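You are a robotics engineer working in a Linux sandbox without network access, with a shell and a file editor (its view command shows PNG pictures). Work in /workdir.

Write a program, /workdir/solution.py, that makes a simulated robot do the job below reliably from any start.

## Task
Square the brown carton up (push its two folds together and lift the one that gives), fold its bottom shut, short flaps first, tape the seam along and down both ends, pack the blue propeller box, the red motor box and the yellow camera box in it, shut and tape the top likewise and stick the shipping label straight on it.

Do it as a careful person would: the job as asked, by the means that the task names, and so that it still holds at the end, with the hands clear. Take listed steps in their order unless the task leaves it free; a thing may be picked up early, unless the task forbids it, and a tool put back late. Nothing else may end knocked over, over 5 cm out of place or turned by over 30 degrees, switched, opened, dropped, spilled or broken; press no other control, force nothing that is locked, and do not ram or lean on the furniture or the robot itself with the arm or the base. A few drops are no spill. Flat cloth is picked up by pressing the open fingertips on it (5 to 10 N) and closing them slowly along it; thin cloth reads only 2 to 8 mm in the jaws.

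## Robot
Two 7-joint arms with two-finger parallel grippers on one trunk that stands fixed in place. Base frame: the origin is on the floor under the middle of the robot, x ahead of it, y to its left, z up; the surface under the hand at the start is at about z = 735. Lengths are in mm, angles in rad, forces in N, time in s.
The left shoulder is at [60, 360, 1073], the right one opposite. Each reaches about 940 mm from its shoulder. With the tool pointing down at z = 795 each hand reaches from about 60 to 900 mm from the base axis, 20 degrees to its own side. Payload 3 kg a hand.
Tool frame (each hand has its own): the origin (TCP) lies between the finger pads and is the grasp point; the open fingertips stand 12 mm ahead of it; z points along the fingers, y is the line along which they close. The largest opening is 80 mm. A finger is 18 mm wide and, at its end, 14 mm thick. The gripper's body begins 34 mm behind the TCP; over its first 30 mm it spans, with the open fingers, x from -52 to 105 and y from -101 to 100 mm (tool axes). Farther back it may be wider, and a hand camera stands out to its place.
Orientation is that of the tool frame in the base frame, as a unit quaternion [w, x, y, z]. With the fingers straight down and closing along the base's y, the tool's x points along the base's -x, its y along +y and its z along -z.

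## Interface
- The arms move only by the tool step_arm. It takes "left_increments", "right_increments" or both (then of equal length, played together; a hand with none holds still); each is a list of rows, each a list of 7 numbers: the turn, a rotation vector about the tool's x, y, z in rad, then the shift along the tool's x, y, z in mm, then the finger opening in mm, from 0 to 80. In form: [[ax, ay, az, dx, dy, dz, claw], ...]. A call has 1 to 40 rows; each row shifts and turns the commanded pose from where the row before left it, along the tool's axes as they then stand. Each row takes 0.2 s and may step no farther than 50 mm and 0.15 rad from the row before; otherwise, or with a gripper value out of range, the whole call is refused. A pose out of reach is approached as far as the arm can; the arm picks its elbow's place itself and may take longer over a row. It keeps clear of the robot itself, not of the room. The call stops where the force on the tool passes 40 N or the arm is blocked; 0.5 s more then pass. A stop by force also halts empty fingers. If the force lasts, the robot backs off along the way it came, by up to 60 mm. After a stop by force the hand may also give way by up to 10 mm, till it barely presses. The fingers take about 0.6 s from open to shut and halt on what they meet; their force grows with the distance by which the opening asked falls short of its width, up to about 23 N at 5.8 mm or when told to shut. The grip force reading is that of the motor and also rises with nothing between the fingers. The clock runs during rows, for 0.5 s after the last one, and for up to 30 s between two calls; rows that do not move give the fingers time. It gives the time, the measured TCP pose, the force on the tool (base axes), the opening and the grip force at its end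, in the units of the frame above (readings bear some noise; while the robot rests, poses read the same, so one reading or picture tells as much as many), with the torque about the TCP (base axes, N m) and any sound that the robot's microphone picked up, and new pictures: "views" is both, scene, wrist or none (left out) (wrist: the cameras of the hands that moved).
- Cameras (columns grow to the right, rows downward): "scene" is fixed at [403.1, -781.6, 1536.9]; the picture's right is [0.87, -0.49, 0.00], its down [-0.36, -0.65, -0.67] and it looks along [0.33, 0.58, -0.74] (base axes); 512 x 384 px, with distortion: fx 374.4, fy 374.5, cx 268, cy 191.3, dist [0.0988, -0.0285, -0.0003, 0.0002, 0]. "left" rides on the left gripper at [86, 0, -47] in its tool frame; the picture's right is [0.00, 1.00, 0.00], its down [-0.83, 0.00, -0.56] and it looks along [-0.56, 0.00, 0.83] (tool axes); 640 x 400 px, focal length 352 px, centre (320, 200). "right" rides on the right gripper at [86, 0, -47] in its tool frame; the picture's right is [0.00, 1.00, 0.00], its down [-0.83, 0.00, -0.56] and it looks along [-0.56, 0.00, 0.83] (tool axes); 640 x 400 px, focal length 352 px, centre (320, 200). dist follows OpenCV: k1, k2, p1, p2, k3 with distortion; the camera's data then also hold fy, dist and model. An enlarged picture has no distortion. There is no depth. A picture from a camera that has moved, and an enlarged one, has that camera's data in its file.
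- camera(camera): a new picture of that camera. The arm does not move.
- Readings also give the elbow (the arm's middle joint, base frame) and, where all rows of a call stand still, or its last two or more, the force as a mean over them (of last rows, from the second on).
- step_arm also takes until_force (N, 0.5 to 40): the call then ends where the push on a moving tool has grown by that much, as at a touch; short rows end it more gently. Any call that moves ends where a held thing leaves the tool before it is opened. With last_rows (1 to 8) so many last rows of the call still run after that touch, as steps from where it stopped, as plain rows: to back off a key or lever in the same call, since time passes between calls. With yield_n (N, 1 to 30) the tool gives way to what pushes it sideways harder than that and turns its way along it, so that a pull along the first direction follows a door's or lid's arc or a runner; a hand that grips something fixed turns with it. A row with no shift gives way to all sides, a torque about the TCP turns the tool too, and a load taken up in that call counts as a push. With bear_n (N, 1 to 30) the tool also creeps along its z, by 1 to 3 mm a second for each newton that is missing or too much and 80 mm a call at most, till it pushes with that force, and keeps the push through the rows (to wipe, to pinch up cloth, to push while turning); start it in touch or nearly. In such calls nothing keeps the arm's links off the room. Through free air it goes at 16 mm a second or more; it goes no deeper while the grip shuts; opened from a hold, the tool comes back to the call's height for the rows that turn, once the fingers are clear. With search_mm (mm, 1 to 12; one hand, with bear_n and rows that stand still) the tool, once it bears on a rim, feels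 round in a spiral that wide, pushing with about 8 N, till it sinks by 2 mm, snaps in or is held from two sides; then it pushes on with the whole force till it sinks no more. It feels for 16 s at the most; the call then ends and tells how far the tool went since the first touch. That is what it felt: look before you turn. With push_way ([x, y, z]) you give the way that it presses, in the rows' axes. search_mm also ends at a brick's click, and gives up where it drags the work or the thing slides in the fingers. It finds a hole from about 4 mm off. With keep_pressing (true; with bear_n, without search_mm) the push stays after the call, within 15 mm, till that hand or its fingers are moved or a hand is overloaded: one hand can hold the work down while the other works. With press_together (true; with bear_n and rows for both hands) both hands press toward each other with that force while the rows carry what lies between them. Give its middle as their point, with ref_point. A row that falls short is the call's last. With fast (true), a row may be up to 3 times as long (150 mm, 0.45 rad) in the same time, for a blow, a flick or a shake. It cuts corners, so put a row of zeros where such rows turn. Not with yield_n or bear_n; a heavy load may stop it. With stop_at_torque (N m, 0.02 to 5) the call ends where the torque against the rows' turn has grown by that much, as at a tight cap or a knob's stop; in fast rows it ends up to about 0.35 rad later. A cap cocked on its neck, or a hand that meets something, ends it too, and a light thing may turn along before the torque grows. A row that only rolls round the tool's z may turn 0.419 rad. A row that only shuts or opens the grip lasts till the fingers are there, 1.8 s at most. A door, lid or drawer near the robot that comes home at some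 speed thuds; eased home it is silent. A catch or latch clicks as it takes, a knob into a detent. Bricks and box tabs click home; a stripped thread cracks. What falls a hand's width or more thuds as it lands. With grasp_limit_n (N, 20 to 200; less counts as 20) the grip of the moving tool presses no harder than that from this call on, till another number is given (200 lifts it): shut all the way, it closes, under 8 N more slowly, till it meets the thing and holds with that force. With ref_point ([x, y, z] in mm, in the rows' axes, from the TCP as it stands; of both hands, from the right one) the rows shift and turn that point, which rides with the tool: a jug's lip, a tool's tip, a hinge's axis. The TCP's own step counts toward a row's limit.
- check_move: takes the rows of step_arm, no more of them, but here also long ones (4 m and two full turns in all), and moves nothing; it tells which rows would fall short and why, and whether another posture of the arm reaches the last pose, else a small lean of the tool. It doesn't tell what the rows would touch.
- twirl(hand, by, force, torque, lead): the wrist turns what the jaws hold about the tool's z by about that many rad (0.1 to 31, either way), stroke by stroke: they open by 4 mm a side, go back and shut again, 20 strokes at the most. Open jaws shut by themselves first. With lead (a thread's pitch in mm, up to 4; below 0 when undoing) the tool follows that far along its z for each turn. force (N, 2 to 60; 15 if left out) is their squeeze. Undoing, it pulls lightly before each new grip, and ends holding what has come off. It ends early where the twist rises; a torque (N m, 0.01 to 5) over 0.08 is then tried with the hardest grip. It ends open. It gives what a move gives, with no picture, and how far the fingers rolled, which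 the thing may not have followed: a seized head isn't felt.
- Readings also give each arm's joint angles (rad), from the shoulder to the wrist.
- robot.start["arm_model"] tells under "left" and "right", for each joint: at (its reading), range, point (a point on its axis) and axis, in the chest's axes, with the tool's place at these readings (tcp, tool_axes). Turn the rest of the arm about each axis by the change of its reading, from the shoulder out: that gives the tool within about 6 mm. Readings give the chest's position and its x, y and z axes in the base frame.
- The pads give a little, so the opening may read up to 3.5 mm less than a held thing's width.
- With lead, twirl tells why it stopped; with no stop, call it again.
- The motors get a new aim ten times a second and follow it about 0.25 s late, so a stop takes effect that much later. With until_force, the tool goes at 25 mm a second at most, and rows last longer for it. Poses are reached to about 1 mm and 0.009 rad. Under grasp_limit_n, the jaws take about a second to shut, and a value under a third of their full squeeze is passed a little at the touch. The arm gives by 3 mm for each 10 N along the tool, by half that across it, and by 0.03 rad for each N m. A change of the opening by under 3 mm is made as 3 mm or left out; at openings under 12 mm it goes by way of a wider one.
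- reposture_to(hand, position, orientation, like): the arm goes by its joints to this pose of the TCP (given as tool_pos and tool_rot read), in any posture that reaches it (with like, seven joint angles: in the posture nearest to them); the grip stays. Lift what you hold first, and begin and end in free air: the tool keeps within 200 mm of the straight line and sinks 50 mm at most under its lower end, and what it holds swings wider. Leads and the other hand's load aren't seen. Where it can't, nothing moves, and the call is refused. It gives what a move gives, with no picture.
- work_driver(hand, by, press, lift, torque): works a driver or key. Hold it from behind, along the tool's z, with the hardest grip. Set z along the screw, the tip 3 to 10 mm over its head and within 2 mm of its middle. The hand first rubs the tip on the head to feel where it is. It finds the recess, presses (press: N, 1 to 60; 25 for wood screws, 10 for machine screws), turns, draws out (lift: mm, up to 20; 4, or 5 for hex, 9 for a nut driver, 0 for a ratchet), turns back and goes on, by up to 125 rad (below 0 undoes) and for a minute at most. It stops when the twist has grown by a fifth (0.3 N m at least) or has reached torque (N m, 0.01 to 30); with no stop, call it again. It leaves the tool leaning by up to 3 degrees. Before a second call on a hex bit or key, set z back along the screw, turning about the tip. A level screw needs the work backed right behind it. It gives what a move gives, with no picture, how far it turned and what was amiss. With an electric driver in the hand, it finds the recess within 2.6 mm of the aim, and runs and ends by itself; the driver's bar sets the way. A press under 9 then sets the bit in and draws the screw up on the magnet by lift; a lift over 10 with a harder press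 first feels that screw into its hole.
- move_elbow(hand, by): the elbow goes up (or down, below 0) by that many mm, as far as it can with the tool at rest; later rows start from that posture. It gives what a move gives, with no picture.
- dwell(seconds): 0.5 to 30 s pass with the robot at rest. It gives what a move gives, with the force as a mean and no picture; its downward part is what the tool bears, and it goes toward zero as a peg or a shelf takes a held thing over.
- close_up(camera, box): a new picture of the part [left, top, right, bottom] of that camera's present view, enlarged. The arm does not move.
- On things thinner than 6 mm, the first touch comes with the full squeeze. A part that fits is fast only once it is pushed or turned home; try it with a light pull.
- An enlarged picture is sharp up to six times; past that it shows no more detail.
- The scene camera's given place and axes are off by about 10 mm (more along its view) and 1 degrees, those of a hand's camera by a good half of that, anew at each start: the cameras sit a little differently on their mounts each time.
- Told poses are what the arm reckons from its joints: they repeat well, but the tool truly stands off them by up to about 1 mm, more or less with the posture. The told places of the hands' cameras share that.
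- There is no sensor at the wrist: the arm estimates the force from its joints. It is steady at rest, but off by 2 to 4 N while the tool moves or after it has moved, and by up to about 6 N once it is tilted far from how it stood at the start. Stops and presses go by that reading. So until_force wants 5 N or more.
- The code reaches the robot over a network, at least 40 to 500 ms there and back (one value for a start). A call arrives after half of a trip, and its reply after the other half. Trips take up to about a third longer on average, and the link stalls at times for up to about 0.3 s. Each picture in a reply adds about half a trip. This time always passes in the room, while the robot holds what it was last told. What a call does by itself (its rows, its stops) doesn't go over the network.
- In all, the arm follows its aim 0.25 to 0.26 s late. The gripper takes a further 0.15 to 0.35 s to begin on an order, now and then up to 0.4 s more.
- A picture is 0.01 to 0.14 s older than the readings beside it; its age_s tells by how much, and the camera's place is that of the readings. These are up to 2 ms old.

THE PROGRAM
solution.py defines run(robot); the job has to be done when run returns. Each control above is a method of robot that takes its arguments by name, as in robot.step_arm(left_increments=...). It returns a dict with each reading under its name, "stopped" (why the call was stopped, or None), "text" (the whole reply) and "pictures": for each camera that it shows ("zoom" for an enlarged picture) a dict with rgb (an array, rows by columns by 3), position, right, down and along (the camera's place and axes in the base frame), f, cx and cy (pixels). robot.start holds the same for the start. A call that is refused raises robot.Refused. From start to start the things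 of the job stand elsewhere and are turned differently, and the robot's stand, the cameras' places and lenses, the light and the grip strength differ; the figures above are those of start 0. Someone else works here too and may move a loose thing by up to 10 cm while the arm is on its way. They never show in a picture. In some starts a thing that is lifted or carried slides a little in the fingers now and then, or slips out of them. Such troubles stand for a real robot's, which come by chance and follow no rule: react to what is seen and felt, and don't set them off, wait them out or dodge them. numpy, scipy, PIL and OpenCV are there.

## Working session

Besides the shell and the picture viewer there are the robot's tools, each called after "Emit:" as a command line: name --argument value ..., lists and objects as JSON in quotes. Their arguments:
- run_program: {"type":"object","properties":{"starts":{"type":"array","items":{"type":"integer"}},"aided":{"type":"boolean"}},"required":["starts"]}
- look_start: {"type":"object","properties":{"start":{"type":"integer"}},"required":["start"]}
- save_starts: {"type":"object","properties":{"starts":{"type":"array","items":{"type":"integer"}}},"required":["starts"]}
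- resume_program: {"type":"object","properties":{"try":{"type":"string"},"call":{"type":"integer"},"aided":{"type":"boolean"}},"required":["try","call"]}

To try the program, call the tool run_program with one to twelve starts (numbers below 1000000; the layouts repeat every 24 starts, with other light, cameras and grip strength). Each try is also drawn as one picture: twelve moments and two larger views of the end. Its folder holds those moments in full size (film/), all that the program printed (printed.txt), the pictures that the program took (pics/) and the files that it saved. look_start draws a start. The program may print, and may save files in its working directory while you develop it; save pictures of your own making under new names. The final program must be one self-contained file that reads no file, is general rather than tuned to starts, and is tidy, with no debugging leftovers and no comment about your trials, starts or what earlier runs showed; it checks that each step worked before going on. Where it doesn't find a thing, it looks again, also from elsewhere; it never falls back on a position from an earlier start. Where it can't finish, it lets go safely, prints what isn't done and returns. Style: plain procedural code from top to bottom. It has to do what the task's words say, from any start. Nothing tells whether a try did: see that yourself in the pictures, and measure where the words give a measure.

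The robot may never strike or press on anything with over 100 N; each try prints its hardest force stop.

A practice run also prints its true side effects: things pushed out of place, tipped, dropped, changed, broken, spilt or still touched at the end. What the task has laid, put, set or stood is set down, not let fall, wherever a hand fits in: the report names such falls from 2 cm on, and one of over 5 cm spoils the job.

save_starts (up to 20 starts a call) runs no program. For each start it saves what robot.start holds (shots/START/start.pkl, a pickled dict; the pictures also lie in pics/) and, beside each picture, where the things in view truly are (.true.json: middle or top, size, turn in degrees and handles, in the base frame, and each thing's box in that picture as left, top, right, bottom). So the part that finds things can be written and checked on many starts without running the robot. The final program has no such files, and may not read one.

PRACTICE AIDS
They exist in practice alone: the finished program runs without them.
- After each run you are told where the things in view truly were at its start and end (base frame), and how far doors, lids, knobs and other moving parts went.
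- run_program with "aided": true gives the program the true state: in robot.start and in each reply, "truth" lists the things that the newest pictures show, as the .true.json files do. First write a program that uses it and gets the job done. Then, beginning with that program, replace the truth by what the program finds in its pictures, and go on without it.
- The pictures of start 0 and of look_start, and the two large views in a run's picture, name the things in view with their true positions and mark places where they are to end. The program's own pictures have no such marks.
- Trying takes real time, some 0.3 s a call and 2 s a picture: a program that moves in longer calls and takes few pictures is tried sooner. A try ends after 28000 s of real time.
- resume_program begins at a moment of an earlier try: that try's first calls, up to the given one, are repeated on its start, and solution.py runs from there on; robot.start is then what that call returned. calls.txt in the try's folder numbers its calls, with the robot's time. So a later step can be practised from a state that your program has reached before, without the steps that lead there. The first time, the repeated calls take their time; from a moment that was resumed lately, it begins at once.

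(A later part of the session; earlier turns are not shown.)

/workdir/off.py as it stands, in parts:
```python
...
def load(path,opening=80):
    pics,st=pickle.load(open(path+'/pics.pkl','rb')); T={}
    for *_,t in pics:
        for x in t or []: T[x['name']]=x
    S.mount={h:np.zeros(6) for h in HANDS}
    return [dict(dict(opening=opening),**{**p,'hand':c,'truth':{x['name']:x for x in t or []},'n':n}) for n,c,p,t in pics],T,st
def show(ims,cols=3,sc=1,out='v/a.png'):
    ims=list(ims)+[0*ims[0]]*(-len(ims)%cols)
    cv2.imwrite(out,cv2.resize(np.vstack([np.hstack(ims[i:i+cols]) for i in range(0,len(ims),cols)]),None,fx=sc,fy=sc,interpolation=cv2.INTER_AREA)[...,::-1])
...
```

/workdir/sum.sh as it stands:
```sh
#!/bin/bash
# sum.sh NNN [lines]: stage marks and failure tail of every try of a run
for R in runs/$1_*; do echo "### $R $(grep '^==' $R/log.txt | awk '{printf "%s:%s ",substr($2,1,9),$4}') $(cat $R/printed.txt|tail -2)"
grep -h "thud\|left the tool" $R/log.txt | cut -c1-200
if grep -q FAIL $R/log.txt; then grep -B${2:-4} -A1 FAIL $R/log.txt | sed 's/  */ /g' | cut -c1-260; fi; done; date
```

Emit:
run_program --starts '[1,2,5,7,12,19]' --aided true

```text
start 1: the program ran to its end; ended at 207 s after 100 calls; force stops 0; side effects: order carton back is still touched; order carton back top is still touched; picture: runs/086_start1/film.png
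truly, at the start (base frame, mm): brown carton middle [757.0, -221.0, 737.0], turned -87.0 degrees; blue propeller box middle [660.0, 210.0, 750.0], turned -57.0 degrees; brown carton inside top [712.0, -223.0, 823.0], turned -87.0 degrees; red motor box middle [752.0, 32.0, 752.0], turned -54.0 degrees; yellow camera box middle [621.0, -5.0, 752.0], turned -22.0 degrees; shipping label middle [793.0, 194.0, 810.0], turned -119.0 degrees; label feeder middle [815.0, 181.0, 772.0], turned -119.0 degrees; brown carton back bottom flap middle [671.0, -395.0, 747.0], turned to 0.0 degrees (shut 90.0, open 0.0); brown carton front bottom flap middle [663.0, -225.0, 737.0], turned to 0.0 degrees (shut 90.0, open 0.0); brown carton left bottom flap middle [665.0, -190.0, 744.0], turned to 0.0 degrees (shut 90.0, open 0.0); brown carton right bottom flap middle [676.0, -430.0, 740.0], turned to -0.0 degrees (shut 90.0, open 0.0); brown carton back wall middle [764.0, -391.0, 747.0], turned to 178.0 degrees (shut 90.0, open 0.0); brown carton left wall middle [755.0, -186.0, 744.0], turned to 2.0 degrees (shut 90.0, open 0.0)
truly, at the end (base frame, mm): brown carton middle [646.0, -138.0, 741.0], turned -89.0 degrees; blue propeller box middle [640.0, 260.0, 750.0], turned -90.0 degrees; red motor box middle [714.0, 334.0, 752.0], turned -90.0 degrees; yellow camera box middle [819.0, 335.0, 752.0], turned -91.0 degrees; shipping label middle [654.0, -260.0, 749.0], turned -90.0 degrees; brown carton back top flap middle [744.0, -306.0, 745.0], turned to 0.2 degrees (shut 90.0, open 0.0); brown carton back wall middle [651.0, -309.0, 745.0], turned to 178.0 degrees (shut 90.0, open 0.0); brown carton back bottom flap middle [557.0, -311.0, 745.0], turned to 0.0 degrees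 (shut 90.0, open 0.0); brown carton front bottom flap middle [553.0, -141.0, 741.0], turned to 0.1 degrees (shut 90.0, open 0.0); brown carton left wall middle [646.0, -104.0, 749.0], turned to 2.0 degrees (shut 90.0, open 0.0); brown carton left bottom flap middle [556.0, -106.0, 749.0], turned to 0.0 degrees (shut 90.0, open 0.0); brown carton front top flap middle [740.0, -136.0, 741.0], turned to 0.1 degrees (shut 90.0, open 0.0); brown carton left top flap middle [736.0, -101.0, 749.0], turned to 0.0 degrees (shut 90.0, open 0.0); red tape gun middle [777.0, -613.0, 764.0], turned -9.0 degrees; leaflet middle [1087.0, -363.0, 868.0], turned -100.0 degrees
truly, parts that move: brown carton back bottom flap turns from 90 (shut) to 0 (open) degrees: 0 at the start, 0 to 0 on the way, 0 at the end; brown carton front bottom flap turns from 90 (shut) to 0 (open) degrees: 0 at the start, 0 to 0.1 on the way, 0.1 at the end; brown carton left bottom flap turns from 90 (shut) to 0 (open) degrees: 0 at the start, 0 to 0 on the way, 0 at the end; brown carton right bottom flap turns from 90 (shut) to 0 (open) degrees: -0 at the start, -0 to -0 on the way, 0 at the end; brown carton back wall turns from 90 (shut) to 0 (open) degrees: 178 at the start, 178 to 178 on the way, 178 at the end; brown carton left wall turns from 90 (shut) to 0 (open) degrees: 2 at the start, 2 to 2 on the way, 2 at the end; brown carton back top flap turns from 90 (shut) to 0 (open) degrees: 0 at the start, 0 to 0.3 on the way, 0.2 at the end; brown carton front top flap turns from 90 (shut) to 0 (open) degrees: 0 at the start, 0 to 0.1 on the way, 0.1 at the end

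start 2: the program ran to its end; ended at 158 s after 100 calls; force stops 0; side effects: none; picture: runs/086_start2/film.png
truly, at the start (base frame, mm): brown carton middle [644.0, -67.0, 737.0], turned -102.0 degrees; blue propeller box middle [605.0, 216.0, 750.0], turned -162.0 degrees; brown carton inside top [600.0, -58.0, 823.0], turned -102.0 degrees; red motor box middle [745.0, 240.0, 752.0], turned 98.0 degrees; yellow camera box middle [720.0, 127.0, 752.0], turned -100.0 degrees; shipping label middle [827.0, 158.0, 810.0], turned -86.0 degrees; brown carton back wall middle [607.0, -233.0, 747.0], turned to 178.0 degrees (shut 90.0, open 0.0); brown carton back bottom flap middle [516.0, -213.0, 747.0], turned to 0.0 degrees (shut 90.0, open 0.0); brown carton right wall middle [600.0, -268.0, 740.0], turned to 2.0 degrees (shut 90.0, open 0.0); brown carton back top flap middle [699.0, -254.0, 747.0], turned to 0.0 degrees (shut 90.0, open 0.0); brown carton right bottom flap middle [512.0, -248.0, 740.0], turned to -0.0 degrees (shut 90.0, open 0.0); brown carton right top flap middle [687.0, -287.0, 740.0], turned to -0.0 degrees (shut 90.0, open 0.0); brown carton front bottom flap middle [552.0, -47.0, 737.0], turned to 0.0 degrees (shut 90.0, open 0.0); brown carton left wall middle [651.0, -33.0, 744.0], turned to 2.0 degrees (shut 90.0, open 0.0); brown carton front top flap middle [735.0, -88.0, 737.0], turned to 0.0 degrees (shut 90.0, open 0.0); brown carton left bottom flap middle [564.0, -14.0, 744.0], turned to 0.0 degrees (shut 90.0, open 0.0)
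truly, at the end (base frame, mm): blue propeller box middle [605.0, 216.0, 750.0], turned -162.0 degrees; red motor box middle [745.0, 240.0, 752.0], turned 98.0 degrees; yellow camera box middle [659.0, 345.0, 752.0], turned -90.0 degrees; shipping label middle [544.0, -246.0, 749.0], turned -90.0 degrees; brown carton right wall middle [542.0, -331.0, 740.0], turned to 2.0 degrees (shut 90.0, open 0.0); brown carton back wall middle [542.0, -296.0, 747.0], turned to 178.0 degrees (shut 90.0, open 0.0); brown carton back top flap middle [636.0, -297.0, 746.0], turned to 0.3 degrees (shut 90.0, open 0.0); red tape gun middle [697.0, -520.0, 764.0], turned 10.0 degrees; brown carton back bottom flap middle [448.0, -294.0, 747.0], turned to 0.0 degrees (shut 90.0, open 0.0); brown carton right bottom flap middle [452.0, -330.0, 740.0], turned to 0.1 degrees (shut 90.0, open 0.0); brown carton front bottom flap middle [451.0, -125.0, 737.0], turned to 0.1 degrees (shut 90.0, open 0.0); brown carton left wall middle [545.0, -91.0, 744.0], turned to 2.0 degrees (shut 90.0, open 0.0); brown carton front top flap middle [638.0, -127.0, 737.0], turned to 0.1 degrees (shut 90.0, open 0.0); brown carton left bottom flap middle [455.0, -89.0, 744.0], turned to 0.0 degrees (shut 90.0, open 0.0)
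truly, parts that move: brown carton back wall turns from 90 (shut) to 0 (open) degrees: 178 at the start, 178 to 178 on the way, 178 at the end; brown carton back bottom flap turns from 90 (shut) to 0 (open) degrees: 0 at the start, 0 to 0 on the way, 0 at the end; brown carton right wall turns from 90 (shut) to 0 (open) degrees: 2 at the start, 2 to 2 on the way, 2 at the end; brown carton back top flap turns from 90 (shut) to 0 (open) degrees: 0 at the start, 0 to 0.3 on the way, 0.3 at the end; brown carton right bottom flap turns from 90 (shut) to 0 (open) degrees: -0 at the start, -0 to 0.1 on the way, 0.1 at the end; brown carton right top flap turns from 90 (shut) to 0 (open) degrees: -0 at the start, -0 to -0 on the way, -0 at the end; brown carton front bottom flap turns from 90 (shut) to 0 (open) degrees: 0 at the start, 0 to 0.1 on the way, 0.1 at the end; brown carton left wall turns from 90 (shut) to 0 (open) degrees: 2 at the start, 2 to 2 on the way, 2 at the end

start 5: the program ran to its end; ended at 202 s after 91 calls; force stops 0; side effects: order carton back is still touched; order carton back top is still touched; picture: runs/086_start5/film.png
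truly, at the start (base frame, mm): brown carton middle [770.0, -228.0, 737.0], turned -95.0 degrees; blue propeller box middle [734.0, 2.0, 750.0], turned -73.0 degrees; brown carton inside top [725.0, -224.0, 823.0], turned -95.0 degrees; red motor box middle [630.0, 151.0, 752.0], turned -101.0 degrees; yellow camera box middle [588.0, 17.0, 752.0], turned 58.0 degrees; shipping label middle [846.0, 39.0, 810.0], turned -103.0 degrees; brown carton front bottom flap middle [676.0, -219.0, 737.0], turned to 0.0 degrees (shut 90.0, open 0.0); brown carton left bottom flap middle [684.0, -185.0, 744.0], turned to 0.0 degrees (shut 90.0, open 0.0); brown carton back bottom flap middle [660.0, -388.0, 747.0], turned to 0.0 degrees (shut 90.0, open 0.0); brown carton right bottom flap middle [661.0, -424.0, 740.0], turned to -0.0 degrees (shut 90.0, open 0.0); brown carton left wall middle [773.0, -193.0, 744.0], turned to 2.0 degrees (shut 90.0, open 0.0); brown carton back wall middle [754.0, -397.0, 747.0], turned to 178.0 degrees (shut 90.0, open 0.0)
truly, at the end (base frame, mm): brown carton middle [585.0, -137.0, 741.0], turned -89.0 degrees; blue propeller box middle [740.0, 269.0, 750.0], turned -1.0 degrees; yellow camera box middle [589.0, 286.0, 752.0], turned 90.0 degrees; shipping label middle [599.0, -258.0, 749.0], turned -89.0 degrees; brown carton back top flap middle [682.0, -305.0, 745.0], turned to 0.2 degrees (shut 90.0, open 0.0); brown carton back wall middle [588.0, -307.0, 745.0], turned to 178.0 degrees (shut 90.0, open 0.0); brown carton back bottom flap middle [494.0, -309.0, 745.0], turned to 0.0 degrees (shut 90.0, open 0.0); brown carton right bottom flap middle [499.0, -343.0, 737.0], turned to 0.0 degrees (shut 90.0, open 0.0); brown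 carton left wall middle [585.0, -102.0, 749.0], turned to 2.0 degrees (shut 90.0, open 0.0); brown carton front bottom flap middle [491.0, -139.0, 741.0], turned to 0.1 degrees (shut 90.0, open 0.0); brown carton left bottom flap middle [495.0, -104.0, 749.0], turned to 0.0 degrees (shut 90.0, open 0.0); red tape gun middle [791.0, -652.0, 764.0], turned 5.0 degrees; label feeder middle [871.0, 33.0, 772.0], turned -103.0 degrees; leaflet middle [1060.0, -326.0, 868.0], turned -94.0 degrees
truly, parts that move: brown carton front bottom flap turns from 90 (shut) to 0 (open) degrees: 0 at the start, 0 to 0.1 on the way, 0.1 at the end; brown carton left bottom flap turns from 90 (shut) to 0 (open) degrees: 0 at the start, 0 to 0 on the way, 0 at the end; brown carton back bottom flap turns from 90 (shut) to 0 (open) degrees: 0 at the start, 0 to 0 on the way, 0 at the end; brown carton right bottom flap turns from 90 (shut) to 0 (open) degrees: -0 at the start, -0 to -0 on the way, 0 at the end; brown carton left wall turns from 90 (shut) to 0 (open) degrees: 2 at the start, 2 to 2 on the way, 2 at the end; brown carton back wall turns from 90 (shut) to 0 (open) degrees: 178 at the start, 178 to 178 on the way, 178 at the end; brown carton right wall turns from 90 (shut) to 0 (open) degrees: 2 at the start, 2 to 2 on the way, 2 at the end; brown carton back top flap turns from 90 (shut) to 0 (open) degrees: 0 at the start, 0 to 0.3 on the way, 0.2 at the end

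start 7: the program ran to its end; ended at 167 s after 86 calls; force stops 0; side effects: order carton back is still touched; order carton back top is still touched; picture: runs/086_start7/film.png
truly, at the start (base frame, mm): brown carton middle [761.0, -243.0, 737.0], turned -94.0 degrees; blue propeller box middle [628.0, 91.0, 750.0], turned 17.0 degrees; brown carton inside top [716.0, -239.0, 823.0], turned -94.0 degrees; red motor box middle [591.0, -53.0, 752.0], turned -67.0 degrees; yellow camera box middle [647.0, 246.0, 752.0], turned -56.0 degrees; shipping label middle [820.0, 94.0, 810.0], turned -98.0 degrees; brown carton front bottom flap middle [667.0, -235.0, 737.0], turned to 0.0 degrees (shut 90.0, open 0.0); brown carton left bottom flap middle [674.0, -201.0, 744.0], turned to 0.0 degrees (shut 90.0, open 0.0); brown carton back bottom flap middle [654.0, -405.0, 747.0], turned to 0.0 degrees (shut 90.0, open 0.0); brown carton right bottom flap middle [655.0, -440.0, 740.0], turned to -0.0 degrees (shut 90.0, open 0.0); brown carton left wall middle [763.0, -208.0, 744.0], turned to 2.0 degrees (shut 90.0, open 0.0); brown carton back wall middle [748.0, -412.0, 747.0], turned to 178.0 degrees (shut 90.0, open 0.0); label feeder middle [846.0, 90.0, 772.0], turned -98.0 degrees
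truly, at the end (base frame, mm): brown carton middle [586.0, -141.0, 741.0], turned -87.0 degrees; blue propeller box middle [801.0, 285.0, 750.0], turned 0.0 degrees; red motor box middle [575.0, 141.0, 752.0], turned -90.0 degrees; yellow camera box middle [647.0, 246.0, 752.0], turned -56.0 degrees; shipping label middle [599.0, -264.0, 748.0], turned -88.0 degrees; brown carton back top flap middle [688.0, -306.0, 745.0], turned to 0.3 degrees (shut 90.0, open 0.0); brown carton back wall middle [594.0, -311.0, 745.0], turned to 178.0 degrees (shut 90.0, open 0.0); brown carton back bottom flap middle [500.0, -316.0, 745.0], turned to 0.0 degrees (shut 90.0, open 0.0); brown carton front bottom flap middle [492.0, -146.0, 741.0], turned to 0.1 degrees (shut 90.0, open 0.0); brown carton left wall middle [584.0, -106.0, 749.0], turned to 2.0 degrees (shut 90.0, open 0.0); brown carton front top flap middle [679.0, -136.0, 741.0], turned to 0.0 degrees (shut 90.0, open 0.0); brown carton left bottom flap middle [494.0, -111.0, 749.0], turned to 0.0 degrees (shut 90.0, open 0.0); brown carton left top flap middle [674.0, -102.0, 749.0], turned to 0.0 degrees (shut 90.0, open 0.0); red tape gun middle [702.0, -638.0, 764.0], turned -11.0 degrees; leaflet middle [1045.0, -344.0, 868.0], turned -101.0 degrees; label feeder middle [846.0, 90.0, 772.0], turned -98.0 degrees
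truly, parts that move: brown carton front bottom flap turns from 90 (shut) to 0 (open) degrees: 0 at the start, 0 to 0.1 on the way, 0.1 at the end; brown carton left bottom flap turns from 90 (shut) to 0 (open) degrees: 0 at the start, 0 to 0 on the way, 0 at the end; brown carton back bottom flap turns from 90 (shut) to 0 (open) degrees: 0 at the start, 0 to 0 on the way, 0 at the end; brown carton right bottom flap turns from 90 (shut) to 0 (open) degrees: -0 at the start, -0 to -0 on the way, -0 at the end; brown carton left wall turns from 90 (shut) to 0 (open) degrees: 2 at the start, 2 to 2 on the way, 2 at the end; brown carton back wall turns from 90 (shut) to 0 (open) degrees: 178 at the start, 178 to 178 on the way, 178 at the end; brown carton back top flap turns from 90 (shut) to 0 (open) degrees: 0 at the start, 0 to 0.3 on the way, 0.3 at the end; brown carton front top flap turns from 90 (shut) to 0 (open) degrees: 0 at the start, 0 to 0 on the way, 0 at the end

start 12: the program ran to its end; ended at 234 s after 110 calls; force stops 0; side effects: order carton back is still touched; order carton back top is still touched; picture: runs/086_start12/film.png
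truly, at the start (base frame, mm): blue propeller box middle [628.0, 103.0, 750.0], turned 33.0 degrees; brown carton inside top [608.0, -270.0, 823.0], turned -102.0 degrees; red motor box middle [564.0, 0.0, 752.0], turned 4.0 degrees; yellow camera box middle [672.0, -52.0, 752.0], turned -147.0 degrees; shipping label middle [809.0, -38.0, 810.0], turned -74.0 degrees; brown carton back bottom flap middle [525.0, -426.0, 747.0], turned to 0.0 degrees (shut 90.0, open 0.0); brown carton front bottom flap middle [560.0, -260.0, 737.0], turned to 0.0 degrees (shut 90.0, open 0.0); brown carton right bottom flap middle [521.0, -462.0, 740.0], turned to -0.0 degrees (shut 90.0, open 0.0); brown carton back wall middle [616.0, -446.0, 747.0], turned to 178.0 degrees (shut 90.0, open 0.0); brown carton left bottom flap middle [571.0, -227.0, 744.0], turned to 0.0 degrees (shut 90.0, open 0.0); brown carton right wall middle [609.0, -480.0, 740.0], turned to 2.0 degrees (shut 90.0, open 0.0); brown carton left wall middle [659.0, -245.0, 744.0], turned to 2.0 degrees (shut 90.0, open 0.0); brown carton back top flap middle [708.0, -465.0, 747.0], turned to 0.0 degrees (shut 90.0, open 0.0); brown carton front top flap middle [744.0, -299.0, 737.0], turned to 0.0 degrees (shut 90.0, open 0.0); brown carton left top flap middle [747.0, -264.0, 744.0], turned to 0.0 degrees (shut 90.0, open 0.0); red tape gun middle [659.0, -662.0, 764.0], turned -2.0 degrees
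truly, at the end (base frame, mm): brown carton inside top [500.0, -144.0, 828.0], turned -90.0 degrees; yellow camera box middle [748.0, 135.0, 752.0], turned 90.0 degrees; shipping label middle [557.0, -263.0, 749.0], turned -90.0 degrees; brown carton back wall middle [544.0, -311.0, 745.0], turned to 178.0 degrees (shut 90.0, open 0.0); brown carton back top flap middle [638.0, -311.0, 745.0], turned to 0.1 degrees (shut 90.0, open 0.0); brown carton back bottom flap middle [451.0, -312.0, 745.0], turned to 0.0 degrees (shut 90.0, open 0.0); brown carton right bottom flap middle [455.0, -347.0, 737.0], turned to 0.0 degrees (shut 90.0, open 0.0); brown carton front top flap middle [638.0, -141.0, 741.0], turned to 0.2 degrees (shut 90.0, open 0.0); brown carton left wall middle [544.0, -106.0, 749.0], turned to 2.0 degrees (shut 90.0, open 0.0); brown carton front bottom flap middle [450.0, -142.0, 741.0], turned to 0.1 degrees (shut 90.0, open 0.0); brown carton left top flap middle [634.0, -106.0, 749.0], turned to 0.0 degrees (shut 90.0, open 0.0); brown carton left bottom flap middle [454.0, -107.0, 749.0], turned to 0.0 degrees (shut 90.0, open 0.0); red tape gun middle [659.0, -662.0, 764.0], turned -2.0 degrees; leaflet middle [995.0, -392.0, 868.0], turned -90.0 degrees
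truly, parts that move: brown carton back bottom flap turns from 90 (shut) to 0 (open) degrees: 0 at the start, 0 to 0 on the way, 0 at the end; brown carton front bottom flap turns from 90 (shut) to 0 (open) degrees: 0 at the start, 0 to 0.1 on the way, 0.1 at the end; brown carton right bottom flap turns from 90 (shut) to 0 (open) degrees: -0 at the start, -0 to -0 on the way, 0 at the end; brown carton back wall turns from 90 (shut) to 0 (open) degrees: 178 at the start, 178 to 178 on the way, 178 at the end; brown carton left bottom flap turns from 90 (shut) to 0 (open) degrees: 0 at the start, 0 to 0 on the way, 0 at the end; brown carton right wall turns from 90 (shut) to 0 (open) degrees: 2 at the start, 2 to 2 on the way, 2 at the end; brown carton left wall turns from 90 (shut) to 0 (open) degrees: 2 at the start, 2 to 2 on the way, 2 at the end; brown carton back top flap turns from 90 (shut) to 0 (open) degrees: 0 at the start, 0 to 0.3 on the way, 0.1 at the end

start 19: the program ran to its end; ended at 222 s after 106 calls; force stops 0; side effects: none; picture: runs/086_start19/film.png
truly, at the start (base frame, mm): brown carton middle [684.0, -137.0, 737.0], turned -121.0 degrees; blue propeller box middle [490.0, 69.0, 750.0], turned 89.0 degrees; brown carton inside top [646.0, -114.0, 823.0], turned -121.0 degrees; red motor box middle [598.0, 295.0, 752.0], turned -165.0 degrees; yellow camera box middle [572.0, 103.0, 752.0], turned -160.0 degrees; shipping label middle [752.0, 120.0, 810.0], turned -97.0 degrees; brown carton back bottom flap middle [515.0, -233.0, 747.0], turned to 0.0 degrees (shut 90.0, open 0.0); brown carton right bottom flap middle [500.0, -265.0, 740.0], turned to -0.0 degrees (shut 90.0, open 0.0); brown carton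 back wall middle [596.0, -282.0, 747.0], turned to 178.0 degrees (shut 90.0, open 0.0); label feeder middle [778.0, 117.0, 772.0], turned -97.0 degrees; brown carton right wall middle [577.0, -312.0, 740.0], turned to 2.0 degrees (shut 90.0, open 0.0); brown carton front bottom flap middle [604.0, -88.0, 737.0], turned to 0.0 degrees (shut 90.0, open 0.0); brown carton left bottom flap middle [625.0, -60.0, 744.0], turned to 0.0 degrees (shut 90.0, open 0.0); brown carton left wall middle [702.0, -107.0, 744.0], turned to 2.0 degrees (shut 90.0, open 0.0); brown carton back top flap middle [676.0, -331.0, 747.0], turned to 0.0 degrees (shut 90.0, open 0.0); brown carton right top flap middle [654.0, -359.0, 740.0], turned to -0.0 degrees (shut 90.0, open 0.0)
truly, at the end (base frame, mm): red motor box middle [598.0, 295.0, 752.0], turned -165.0 degrees; shipping label middle [549.0, -216.0, 749.0], turned -91.0 degrees; red tape gun middle [670.0, -484.0, 764.0], turned 8.0 degrees; brown carton back wall middle [544.0, -260.0, 747.0], turned to 178.0 degrees (shut 90.0, open 0.0); brown carton right wall middle [544.0, -295.0, 740.0], turned to 2.0 degrees (shut 90.0, open 0.0); brown carton back top flap middle [638.0, -260.0, 746.0], turned to 0.3 degrees (shut 90.0, open 0.0); brown carton back bottom flap middle [450.0, -259.0, 747.0], turned to 0.0 degrees (shut 90.0, open 0.0); brown carton right bottom flap middle [454.0, -294.0, 740.0], turned to 0.0 degrees (shut 90.0, open 0.0); brown carton front bottom flap middle [451.0, -89.0, 737.0], turned to 0.1 degrees (shut 90.0, open 0.0); brown carton left wall middle [545.0, -55.0, 744.0], turned to 2.0 degrees (shut 90.0, open 0.0); brown carton front top flap middle [639.0, -91.0, 737.0], turned to 0.1 degrees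 (shut 90.0, open 0.0); brown carton left bottom flap middle [455.0, -54.0, 744.0], turned to 0.0 degrees (shut 90.0, open 0.0); brown carton left top flap middle [635.0, -55.0, 744.0], turned to 0.0 degrees (shut 90.0, open 0.0); label feeder middle [778.0, 117.0, 772.0], turned -96.0 degrees; leaflet middle [967.0, -162.0, 868.0], turned -91.0 degrees
truly, parts that move: brown carton back bottom flap turns from 90 (shut) to 0 (open) degrees: 0 at the start, 0 to 0 on the way, 0 at the end; brown carton right bottom flap turns from 90 (shut) to 0 (open) degrees: -0 at the start, -0 to -0 on the way, 0 at the end; brown carton back wall turns from 90 (shut) to 0 (open) degrees: 178 at the start, 178 to 178 on the way, 178 at the end; brown carton right wall turns from 90 (shut) to 0 (open) degrees: 2 at the start, 2 to 2 on the way, 2 at the end; brown carton front bottom flap turns from 90 (shut) to 0 (open) degrees: 0 at the start, 0 to 0.1 on the way, 0.1 at the end; brown carton left bottom flap turns from 90 (shut) to 0 (open) degrees: 0 at the start, 0 to 0 on the way, 0 at the end; brown carton left wall turns from 90 (shut) to 0 (open) degrees: 2 at the start, 2 to 2 on the way, 2 at the end; brown carton back top flap turns from 90 (shut) to 0 (open) degrees: 0 at the start, 0 to 0.3 on the way, 0.3 at the end
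```

```bash
cd /workdir && ./sum.sh 086 2; for s in 2 19 7; do echo S$s; sed -n '/== drag_carton/,$p' runs/086_start$s/log.txt | sed 's/  */ /g' | awk '/label/{printf " %s\n",$0;next} /^#.* l\(/{printf "%s %s %s",$1,$4,$5}' | sed 's/label//; s/\[114.0, 76.0, /[/'| cut -c1-150; done
```

```text
### runs/086_start1 survey:10 clear_the:51 drag_cart:62  
 label ('(4,48,0)', -1, 2, [76.0, 114.0, 0.0], [747.0, 750.0], 'hand', '(3,59,97)')
#99 l(609,-262,815) e(-60,1,6) F(1,0,1) g43 
FAIL OutOfReach('a pose is out of reach') [('flat_label', 1737), ('lay_label', 1493), ('g', 1734), ('go', 157), ('move', 152)]
 q [ 0.85 1.4 0.1 0.48 -0.27 1.15 -0.6 ] [ 0.14 0.95 -0.42 1.59 1.27 1.24 0.68]
### runs/086_start12 survey:10 clear_the:58 drag_cart:70  
#42 l(677,-42,901) e(-72,-177,74) F(1,0,-1) g0 stopped in row 5 (left hand): the held thing left the tool; the commanded pose is now the  
 label ('(10,47,0)', 1, 2, [76.0, 114.0, 0.0], [747.0, 750.0], 'hand', '(1,-9,61)')
#109 l(565,-264,785) e(0,2,12) F(0,0,-1) g43 
FAIL OutOfReach('a pose is out of reach') [('flat_label', 1737), ('lay_label', 1495), ('g', 1734), ('go', 157), ('move', 152)]
 q [ 0.78 1.47 0.43 0.44 -0.45 1.28 -0.63] [ 0.26 0.76 -0.52 2.01 1.36 1.19 0.48]
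### runs/086_start19 survey:10 clear_the:37 drag_cart:48 flat_labe:106  
### runs/086_start2 survey:10 clear_the:30 drag_cart:40 flat_labe:100  
### runs/086_start5 survey:10 clear_the:42 drag_cart:53  
 label ('(9,45,0)', 1, 2, [76.0, 114.0, 0.0], [747.0, 750.0], 'hand', '(0,66,98)')
#90 l(589,-256,812) e(-20,2,3) F(1,0,0) g44 
FAIL OutOfReach('a pose is out of reach') [('flat_label', 1737), ('lay_label', 1493), ('g', 1734), ('go', 157), ('move', 152)]
 q [ 0.76 1.46 0.49 0.39 -0.54 1.3 -0.61] [ 0.31 0.86 -0.58 1.86 1.4 1.25 0.55]
### runs/086_start7 survey:10 clear_the:37 drag_cart:47  
#33 l(574,150,852) e(1,0,25) F(1,1,-4) g3 stopped in row 10 (left hand): the held thing left the tool; the commanded pose is now the heard: thud
 label ('(1,44,-1)', 1, 2, [76.0, 114.0, 0.0], [747.0, 750.0], 'hand', '(0,57,97)')
#85 l(588,-262,812) e(-29,1,3) F(1,0,-3) g43 
FAIL OutOfReach('a pose is out of reach') [('flat_label', 1737), ('lay_label', 1493), ('g', 1734), ('go', 157), ('move', 152)]
 q [ 0.82 1.45 0.27 0.39 -0.35 1.26 -0.62] [ 0.27 0.88 -0.56 1.81 1.37 1.26 0.56]
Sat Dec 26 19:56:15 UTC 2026
S2
#43 F(-2,-2,2) g80   ('(281,454,61)', 5, 0, [76.0, 114.0, 0.0], [809.0, 811.0], 'hand', '(-79,-2,239)')
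#46 F(-2,-2,2) g40#47 F(1,-1,0) g40#48 F(2,0,1) g40#49 F(2,2,1) g40#50 F(0,-1,10) g0#51 F(-1,1,0) g0   ('(231,452,141)', 5, 51, [76.0, 114.0, 0.0], [8
#53 F(-1,1,0) g0   ('(231,452,140)', 5, 51, [76.0, 114.0, 0.0], [847.0, 932.0], 'hand', '(2,-9,56)')
#55 F(2,0,2) g0#59 F(0,0,2) g0   ('(27,47,49)', 0, 50, [76.0, 114.0, 0.0], [756.0, 840.0], 'hand', '(2,-8,56)')
#61 F(1,1,3) g0   ('(31,47,37)', 0, 43, [76.0, 114.0, 0.0], [748.0, 824.0], 'hand', '(2,0,58)')
#63 F(1,0,2) g0   ('(27,47,27)', 0, 29, [76.0, 114.0, 0.0], [748.0, 804.0], 'hand', '(2,17,54)')
#65 F(0,-2,2) g0   ('(17,47,17)', 0, 4, [76.0, 114.0, 0.0], [748.0, 784.0], 'hand', '(2,31,42)')
#67 F(4,-1,11) g0   ('(-2,46,29)', 1, 61, [76.0, 114.0, 0.0], [747.0, 809.0], 'hand', '(2,28,18)')
#69 F(0,-1,2) g24   ('(7,47,13)', 1, 4, [76.0, 114.0, 0.0], [747.0, 778.0], 'hand', '(2,29,37)')
#71 F(0,-2,2) g24   ('(7,47,13)', 1, 4, [76.0, 114.0, 0.0], [747.0, 778.0], 'hand', '(3,28,37)')
#73 F(0,-1,2) g24   ('(7,47,13)', 1, 4, [76.0, 114.0, 0.0], [747.0, 778.0], 'hand', '(3,29,37)')
#75 F(0,0,2) g24   ('(2,47,0)', 1, 2, [76.0, 114.0, 0.0], [747.0, 750.0], 'hand', '(3,62,60)')
#77 F(0,0,2) g24   ('(2,47,0)', 1, 2, [76.0, 114.0, 0.0], [747.0, 750.0], 'hand', '(3,57,97)')
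#79 F(0,2,1) g43   ('(2,47,0)', 1, 2, [76.0, 114.0, 0.0], [747.0, 750.0], 'hand', '(3,-17,61)')
#81 F(2,1,3) g43   ('(2,47,0)', 1, 2, [76.0, 114.0, 0.0], [747.0, 750.0], 'hand', '(2,-17,25)')
#83 F(0,2,11) g44   ('(2,47,0)', 1, 2, [76.0, 114.0, 0.0], [747.0, 750.0], 'hand', '(2,-17,12)')
#85 F(0,2,11) g44   ('(2,47,0)', 1, 2, [76.0, 114.0, 0.0], [747.0, 750.0], 'hand', '(2,-17,12)')
#87 F(0,-1,2) g43   ('(2,47,0)', 1, 2, [76.0, 114.0, 0.0], [747.0, 750.0], 'hand', '(2,-17,25)')
#89 F(-1,0,3) g43   ('(2,47,0)', 1, 2, [76.0, 114.0, 0.0], [747.0, 750.0], 'hand', '(2,10,26)')
#91 F(-3,4,13) g44   ('(2,47,0)', 1, 2, [76.0, 114.0, 0.0], [747.0, 750.0], 'hand', '(3,10,12)')
#93 F(-2,4,13) g44   ('(2,47,0)', 1, 2, [76.0, 114.0, 0.0], [747.0, 750.0], 'hand', '(3,10,12)')
#95 F(-2,1,3) g43   ('(2,47,0)', 1, 2, [76.0, 114.0, 0.0], [747.0, 750.0], 'hand', '(3,10,25)')
#97 F(0,1,2) g43   ('(2,47,0)', 1, 0, [76.0, 114.0, 0.0], [748.0, 749.0], 'hand', '(1,10,130)')
 == flat_ call 100 t=158
S19
#50 F(0,-1,0) g80   ('(198,385,61)', -6, 0, [76.0, 114.0, 0.0], [809.0, 811.0], 'hand', '(-76,0,239)')
#53 F(0,-1,0) g40#54 F(0,0,1) g40#55 F(-1,-1,0) g40#56 F(-1,-1,0) g40#57 F(-4,1,12) g1#58 F(-1,-1,1) g0   ('(147,389,139)', -5, 52, [76.0, 114.0, 0.0]
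#60 F(-1,-1,1) g0   ('(147,389,139)', -5, 52, [76.0, 114.0, 0.0], [846.0, 931.0], 'hand', '(0,-10,56)')
#62 F(-1,-2,0) g0#65 F(-1,-1,1) g0   ('(26,44,47)', -1, 51, [76.0, 114.0, 0.0], [753.0, 838.0], 'hand', '(0,-9,56)')
#67 F(0,-1,1) g0   ('(29,44,37)', -1, 42, [76.0, 114.0, 0.0], [748.0, 824.0], 'hand', '(-1,0,57)')
#69 F(-1,-2,0) g0   ('(25,44,27)', -1, 28, [76.0, 114.0, 0.0], [748.0, 804.0], 'hand', '(-1,16,53)')
#71 F(0,-1,0) g0   ('(15,45,17)', -1, 4, [76.0, 114.0, 0.0], [748.0, 784.0], 'hand', '(0,30,41)')
#73 F(4,-2,8) g2   ('(11,45,15)', 0, 2, [76.0, 114.0, 0.0], [747.0, 781.0], 'hand', '(1,36,36)')
#75 F(0,-1,0) g24   ('(5,44,12)', 0, 8, [76.0, 114.0, 0.0], [747.0, 776.0], 'hand', '(0,30,36)')
#77 F(0,-1,0) g24   ('(5,44,12)', 0, 9, [76.0, 114.0, 0.0], [747.0, 776.0], 'hand', '(0,29,36)')
#79 F(0,-1,0) g24   ('(5,44,12)', 0, 9, [76.0, 114.0, 0.0], [747.0, 776.0], 'hand', '(0,29,36)')
#81 F(0,-1,1) g24   ('(3,45,-1)', 0, 2, [76.0, 114.0, 0.0], [747.0, 750.0], 'hand', '(0,63,61)')
#83 F(0,1,0) g24   ('(3,45,-1)', 0, 2, [76.0, 114.0, 0.0], [747.0, 750.0], 'hand', '(0,58,98)')
#85 F(0,-1,0) g42   ('(3,45,-1)', 0, 2, [76.0, 114.0, 0.0], [747.0, 750.0], 'hand', '(0,-15,61)')
#87 F(1,0,1) g42   ('(3,45,-1)', 0, 2, [76.0, 114.0, 0.0], [747.0, 750.0], 'hand', '(0,-15,26)')
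#89 F(-3,3,11) g43   ('(3,45,-1)', 0, 2, [76.0, 114.0, 0.0], [747.0, 750.0], 'hand', '(-1,-16,13)')
#91 F(-2,3,11) g43   ('(3,45,-1)', 0, 2, [76.0, 114.0, 0.0], [747.0, 750.0], 'hand', '(-1,-16,13)')
#93 F(1,0,1) g42   ('(3,45,-1)', 0, 2, [76.0, 114.0, 0.0], [747.0, 750.0], 'hand', '(-1,-15,26)')
#95 F(2,-1,1) g42   ('(3,45,-1)', 0, 2, [76.0, 114.0, 0.0], [747.0, 750.0], 'hand', '(-1,12,25)')
#97 F(0,2,11) g43   ('(3,45,-1)', 0, 2, [76.0, 114.0, 0.0], [747.0, 750.0], 'hand', '(0,11,13)')
#99 F(0,2,11) g43   ('(3,45,-1)', 0, 2, [76.0, 114.0, 0.0], [747.0, 750.0], 'hand', '(0,11,13)')
#101 F(2,-1,1) g42   ('(3,45,-1)', 0, 2, [76.0, 114.0, 0.0], [747.0, 750.0], 'hand', '(0,12,25)')
#103 F(1,0,1) g42   ('(3,44,0)', 0, 0, [76.0, 114.0, 0.0], [748.0, 749.0], 'hand', '(-2,12,130)')
 == flat_ call 106 t=220
S7
#50 F(0,1,-3) g80   ('(226,400,61)', -9, 0, [76.0, 114.0, 0.0], [809.0, 811.0], 'hand', '(-78,0,240)')
#53 F(0,1,-3) g40#54 F(3,1,-3) g40#55 F(1,1,-1) g40#56 F(2,1,-1) g40#57 F(1,0,4) g0#58 F(3,0,-4) g0   ('(175,407,143)', -9, 51, [76.0, 114.0, 0.0], [8
#60 F(3,0,-3) g0   ('(175,407,143)', -9, 51, [76.0, 114.0, 0.0], [849.0, 935.0], 'hand', '(0,-7,54)')
#62 F(2,4,-3) g0#65 F(2,0,-3) g0   ('(26,44,50)', -1, 50, [76.0, 114.0, 0.0], [757.0, 841.0], 'hand', '(0,-6,55)')
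#67 F(2,1,-2) g0   ('(29,45,38)', -1, 44, [76.0, 114.0, 0.0], [748.0, 826.0], 'hand', '(0,1,56)')
#69 F(2,1,-2) g0   ('(25,44,28)', -1, 30, [76.0, 114.0, 0.0], [748.0, 806.0], 'hand', '(0,17,53)')
#71 F(2,0,-1) g0   ('(16,45,18)', -1, 7, [76.0, 114.0, 0.0], [749.0, 786.0], 'hand', '(0,32,39)')
#73 F(8,-1,3) g0   ('(11,45,16)', 1, 2, [76.0, 114.0, 0.0], [747.0, 784.0], 'hand', '(2,35,34)')
#75 F(2,2,-2) g24   ('(7,44,13)', 1, 2, [76.0, 114.0, 0.0], [747.0, 777.0], 'hand', '(1,30,35)')
#77 F(2,2,-2) g24   ('(7,44,13)', 1, 2, [76.0, 114.0, 0.0], [747.0, 777.0], 'hand', '(1,30,35)')
#79 F(2,2,-2) g24   ('(7,44,13)', 1, 2, [76.0, 114.0, 0.0], [747.0, 777.0], 'hand', '(1,30,35)')
#81 F(3,1,-2) g24   ('(1,44,-1)', 1, 2, [76.0, 114.0, 0.0], [747.0, 750.0], 'hand', '(0,62,61)')
#83 F(1,1,-2) g24   ('(1,44,-1)', 1, 2, [76.0, 114.0, 0.0], [747.0, 750.0], 'hand', '(0,57,97)')
#85 F(1,0,-3) g43 FAIL OutOfReach('a pose is out of reach') [('flat_', 1737), ('lay_label', 1493), ('g', 1734), ('go', 157), ('move', 152)]
```

```bash
cd /workdir && for r in 083_start0 083_start4 083_start18 084_start3 084_start7; do echo $r; sed -n '/== tape_top/,$p' runs/$r/log.txt | grep '^#.* l(' | sed -n '5,16p' | awk '{printf "%s%s%s ",$3,$4,$5}'; echo; done; cat > t1.py <<'E'
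from off import *
P,T,st=load('runs/084_start7'); vars(S).update(st)
print([(p['n'],p['hand']) for p in P if p['n']>390])
show([p['rgb'] for p in P if p['n'] in (399,402)],2,.8)
E
python3 t1.py
```

```text
083_start0
e(-1,0,0)F(0,0,1)g40 e(2,-2,4)F(5,-5,6)g2 e(0,0,1)F(1,1,-2)g0 e(0,0,1)F(0,1,0)g0 e(-199,-148,0)F(1,0,-1)g0 e(-2,0,0)F(-1,2,2)g0 e(2,0,6)F(4,3,11)g1 e(1,-1,7)F(0,2,1)g24 e(-1,0,1)F(0,1,1)g24 e(-1,1,0)F(0,-1,-1)g43 e(-2,0,0)F(0,2,1)g43 e(-1,0,0)F(1,-1,-2)g43 
083_start4
e(0,0,-1)F(3,-1,2)g40 e(0,-3,8)F(-2,-3,17)g0 e(0,0,0)F(3,0,3)g0 e(0,0,-1)F(5,0,2)g0 e(-199,-174,0)F(4,0,2)g0 e(-1,-1,0)F(3,-2,2)g0 e(3,1,7)F(7,2,12)g1 e(3,2,10)F(2,-1,0)g24 e(-1,0,0)F(2,0,0)g24 e(0,0,0)F(0,0,-1)g43 e(-1,0,0)F(2,1,0)g43 e(0,0,0)F(2,-2,2)g43 
083_start18
e(0,0,0)F(-1,0,3)g80 e(0,0,0)F(0,0,3)g40 e(272,-271,-75)F(-2,0,2)g40 e(1,0,1)F(-2,-1,3)g40 e(1,0,1)F(-2,-3,2)g40 e(2,-1,6)F(0,-2,8)g0 e(1,0,0)F(-3,-2,0)g0 e(0,1,1)F(-2,0,1)g0 e(-135,-152,0)F(-1,1,1)g0 e(-1,0,0)F(-1,-2,3)g0 e(3,2,4)F(7,1,9)g0 e(3,2,5)F(0,0,1)g24 
084_start3
e(0,0,0)F(0,0,-1)g40 e(340,-251,-74)F(-2,0,0)g40 e(0,-1,0)F(-1,-1,0)g40 e(0,-1,-2)F(-1,0,0)g40 e(0,-3,6)F(-1,-1,8)g0 e(0,-1,0)F(-1,0,-1)g0 e(0,-1,-1)F(0,1,0)g0 e(-132,-126,0)F(0,0,-1)g0 e(0,0,0)F(0,0,0)g0 e(2,0,5)F(5,0,6)g2 e(2,0,4)F(1,1,-1)g24 e(0,1,0)F(0,0,0)g24 
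084_start7
e(0,1,0)F(1,4,-4)g40 e(0,1,0)F(0,0,-2)g5 e(1,0,0)F(1,0,-4)g5 e(0,0,0)F(0,1,-3)g5 e(-126,-203,0)F(0,3,-4)g5 e(-1,0,0)F(0,-1,-1)g5 e(-1,0,0)F(2,2,-1)g5 e(-1,0,0)F(2,2,-2)g24 e(-1,0,1)F(1,2,-4)g24 e(-2,0,1)F(0,0,-4)g43 e(-2,0,1)F(2,1,0)g44 e(-2,1,0)F(0,0,-4)g43 
[(399, 'right'), (400, 'right'), (402, 'left'), (404, 'left'), (407, 'left'), (409, 'left'), (411, 'left'), (413, 'left')]
```

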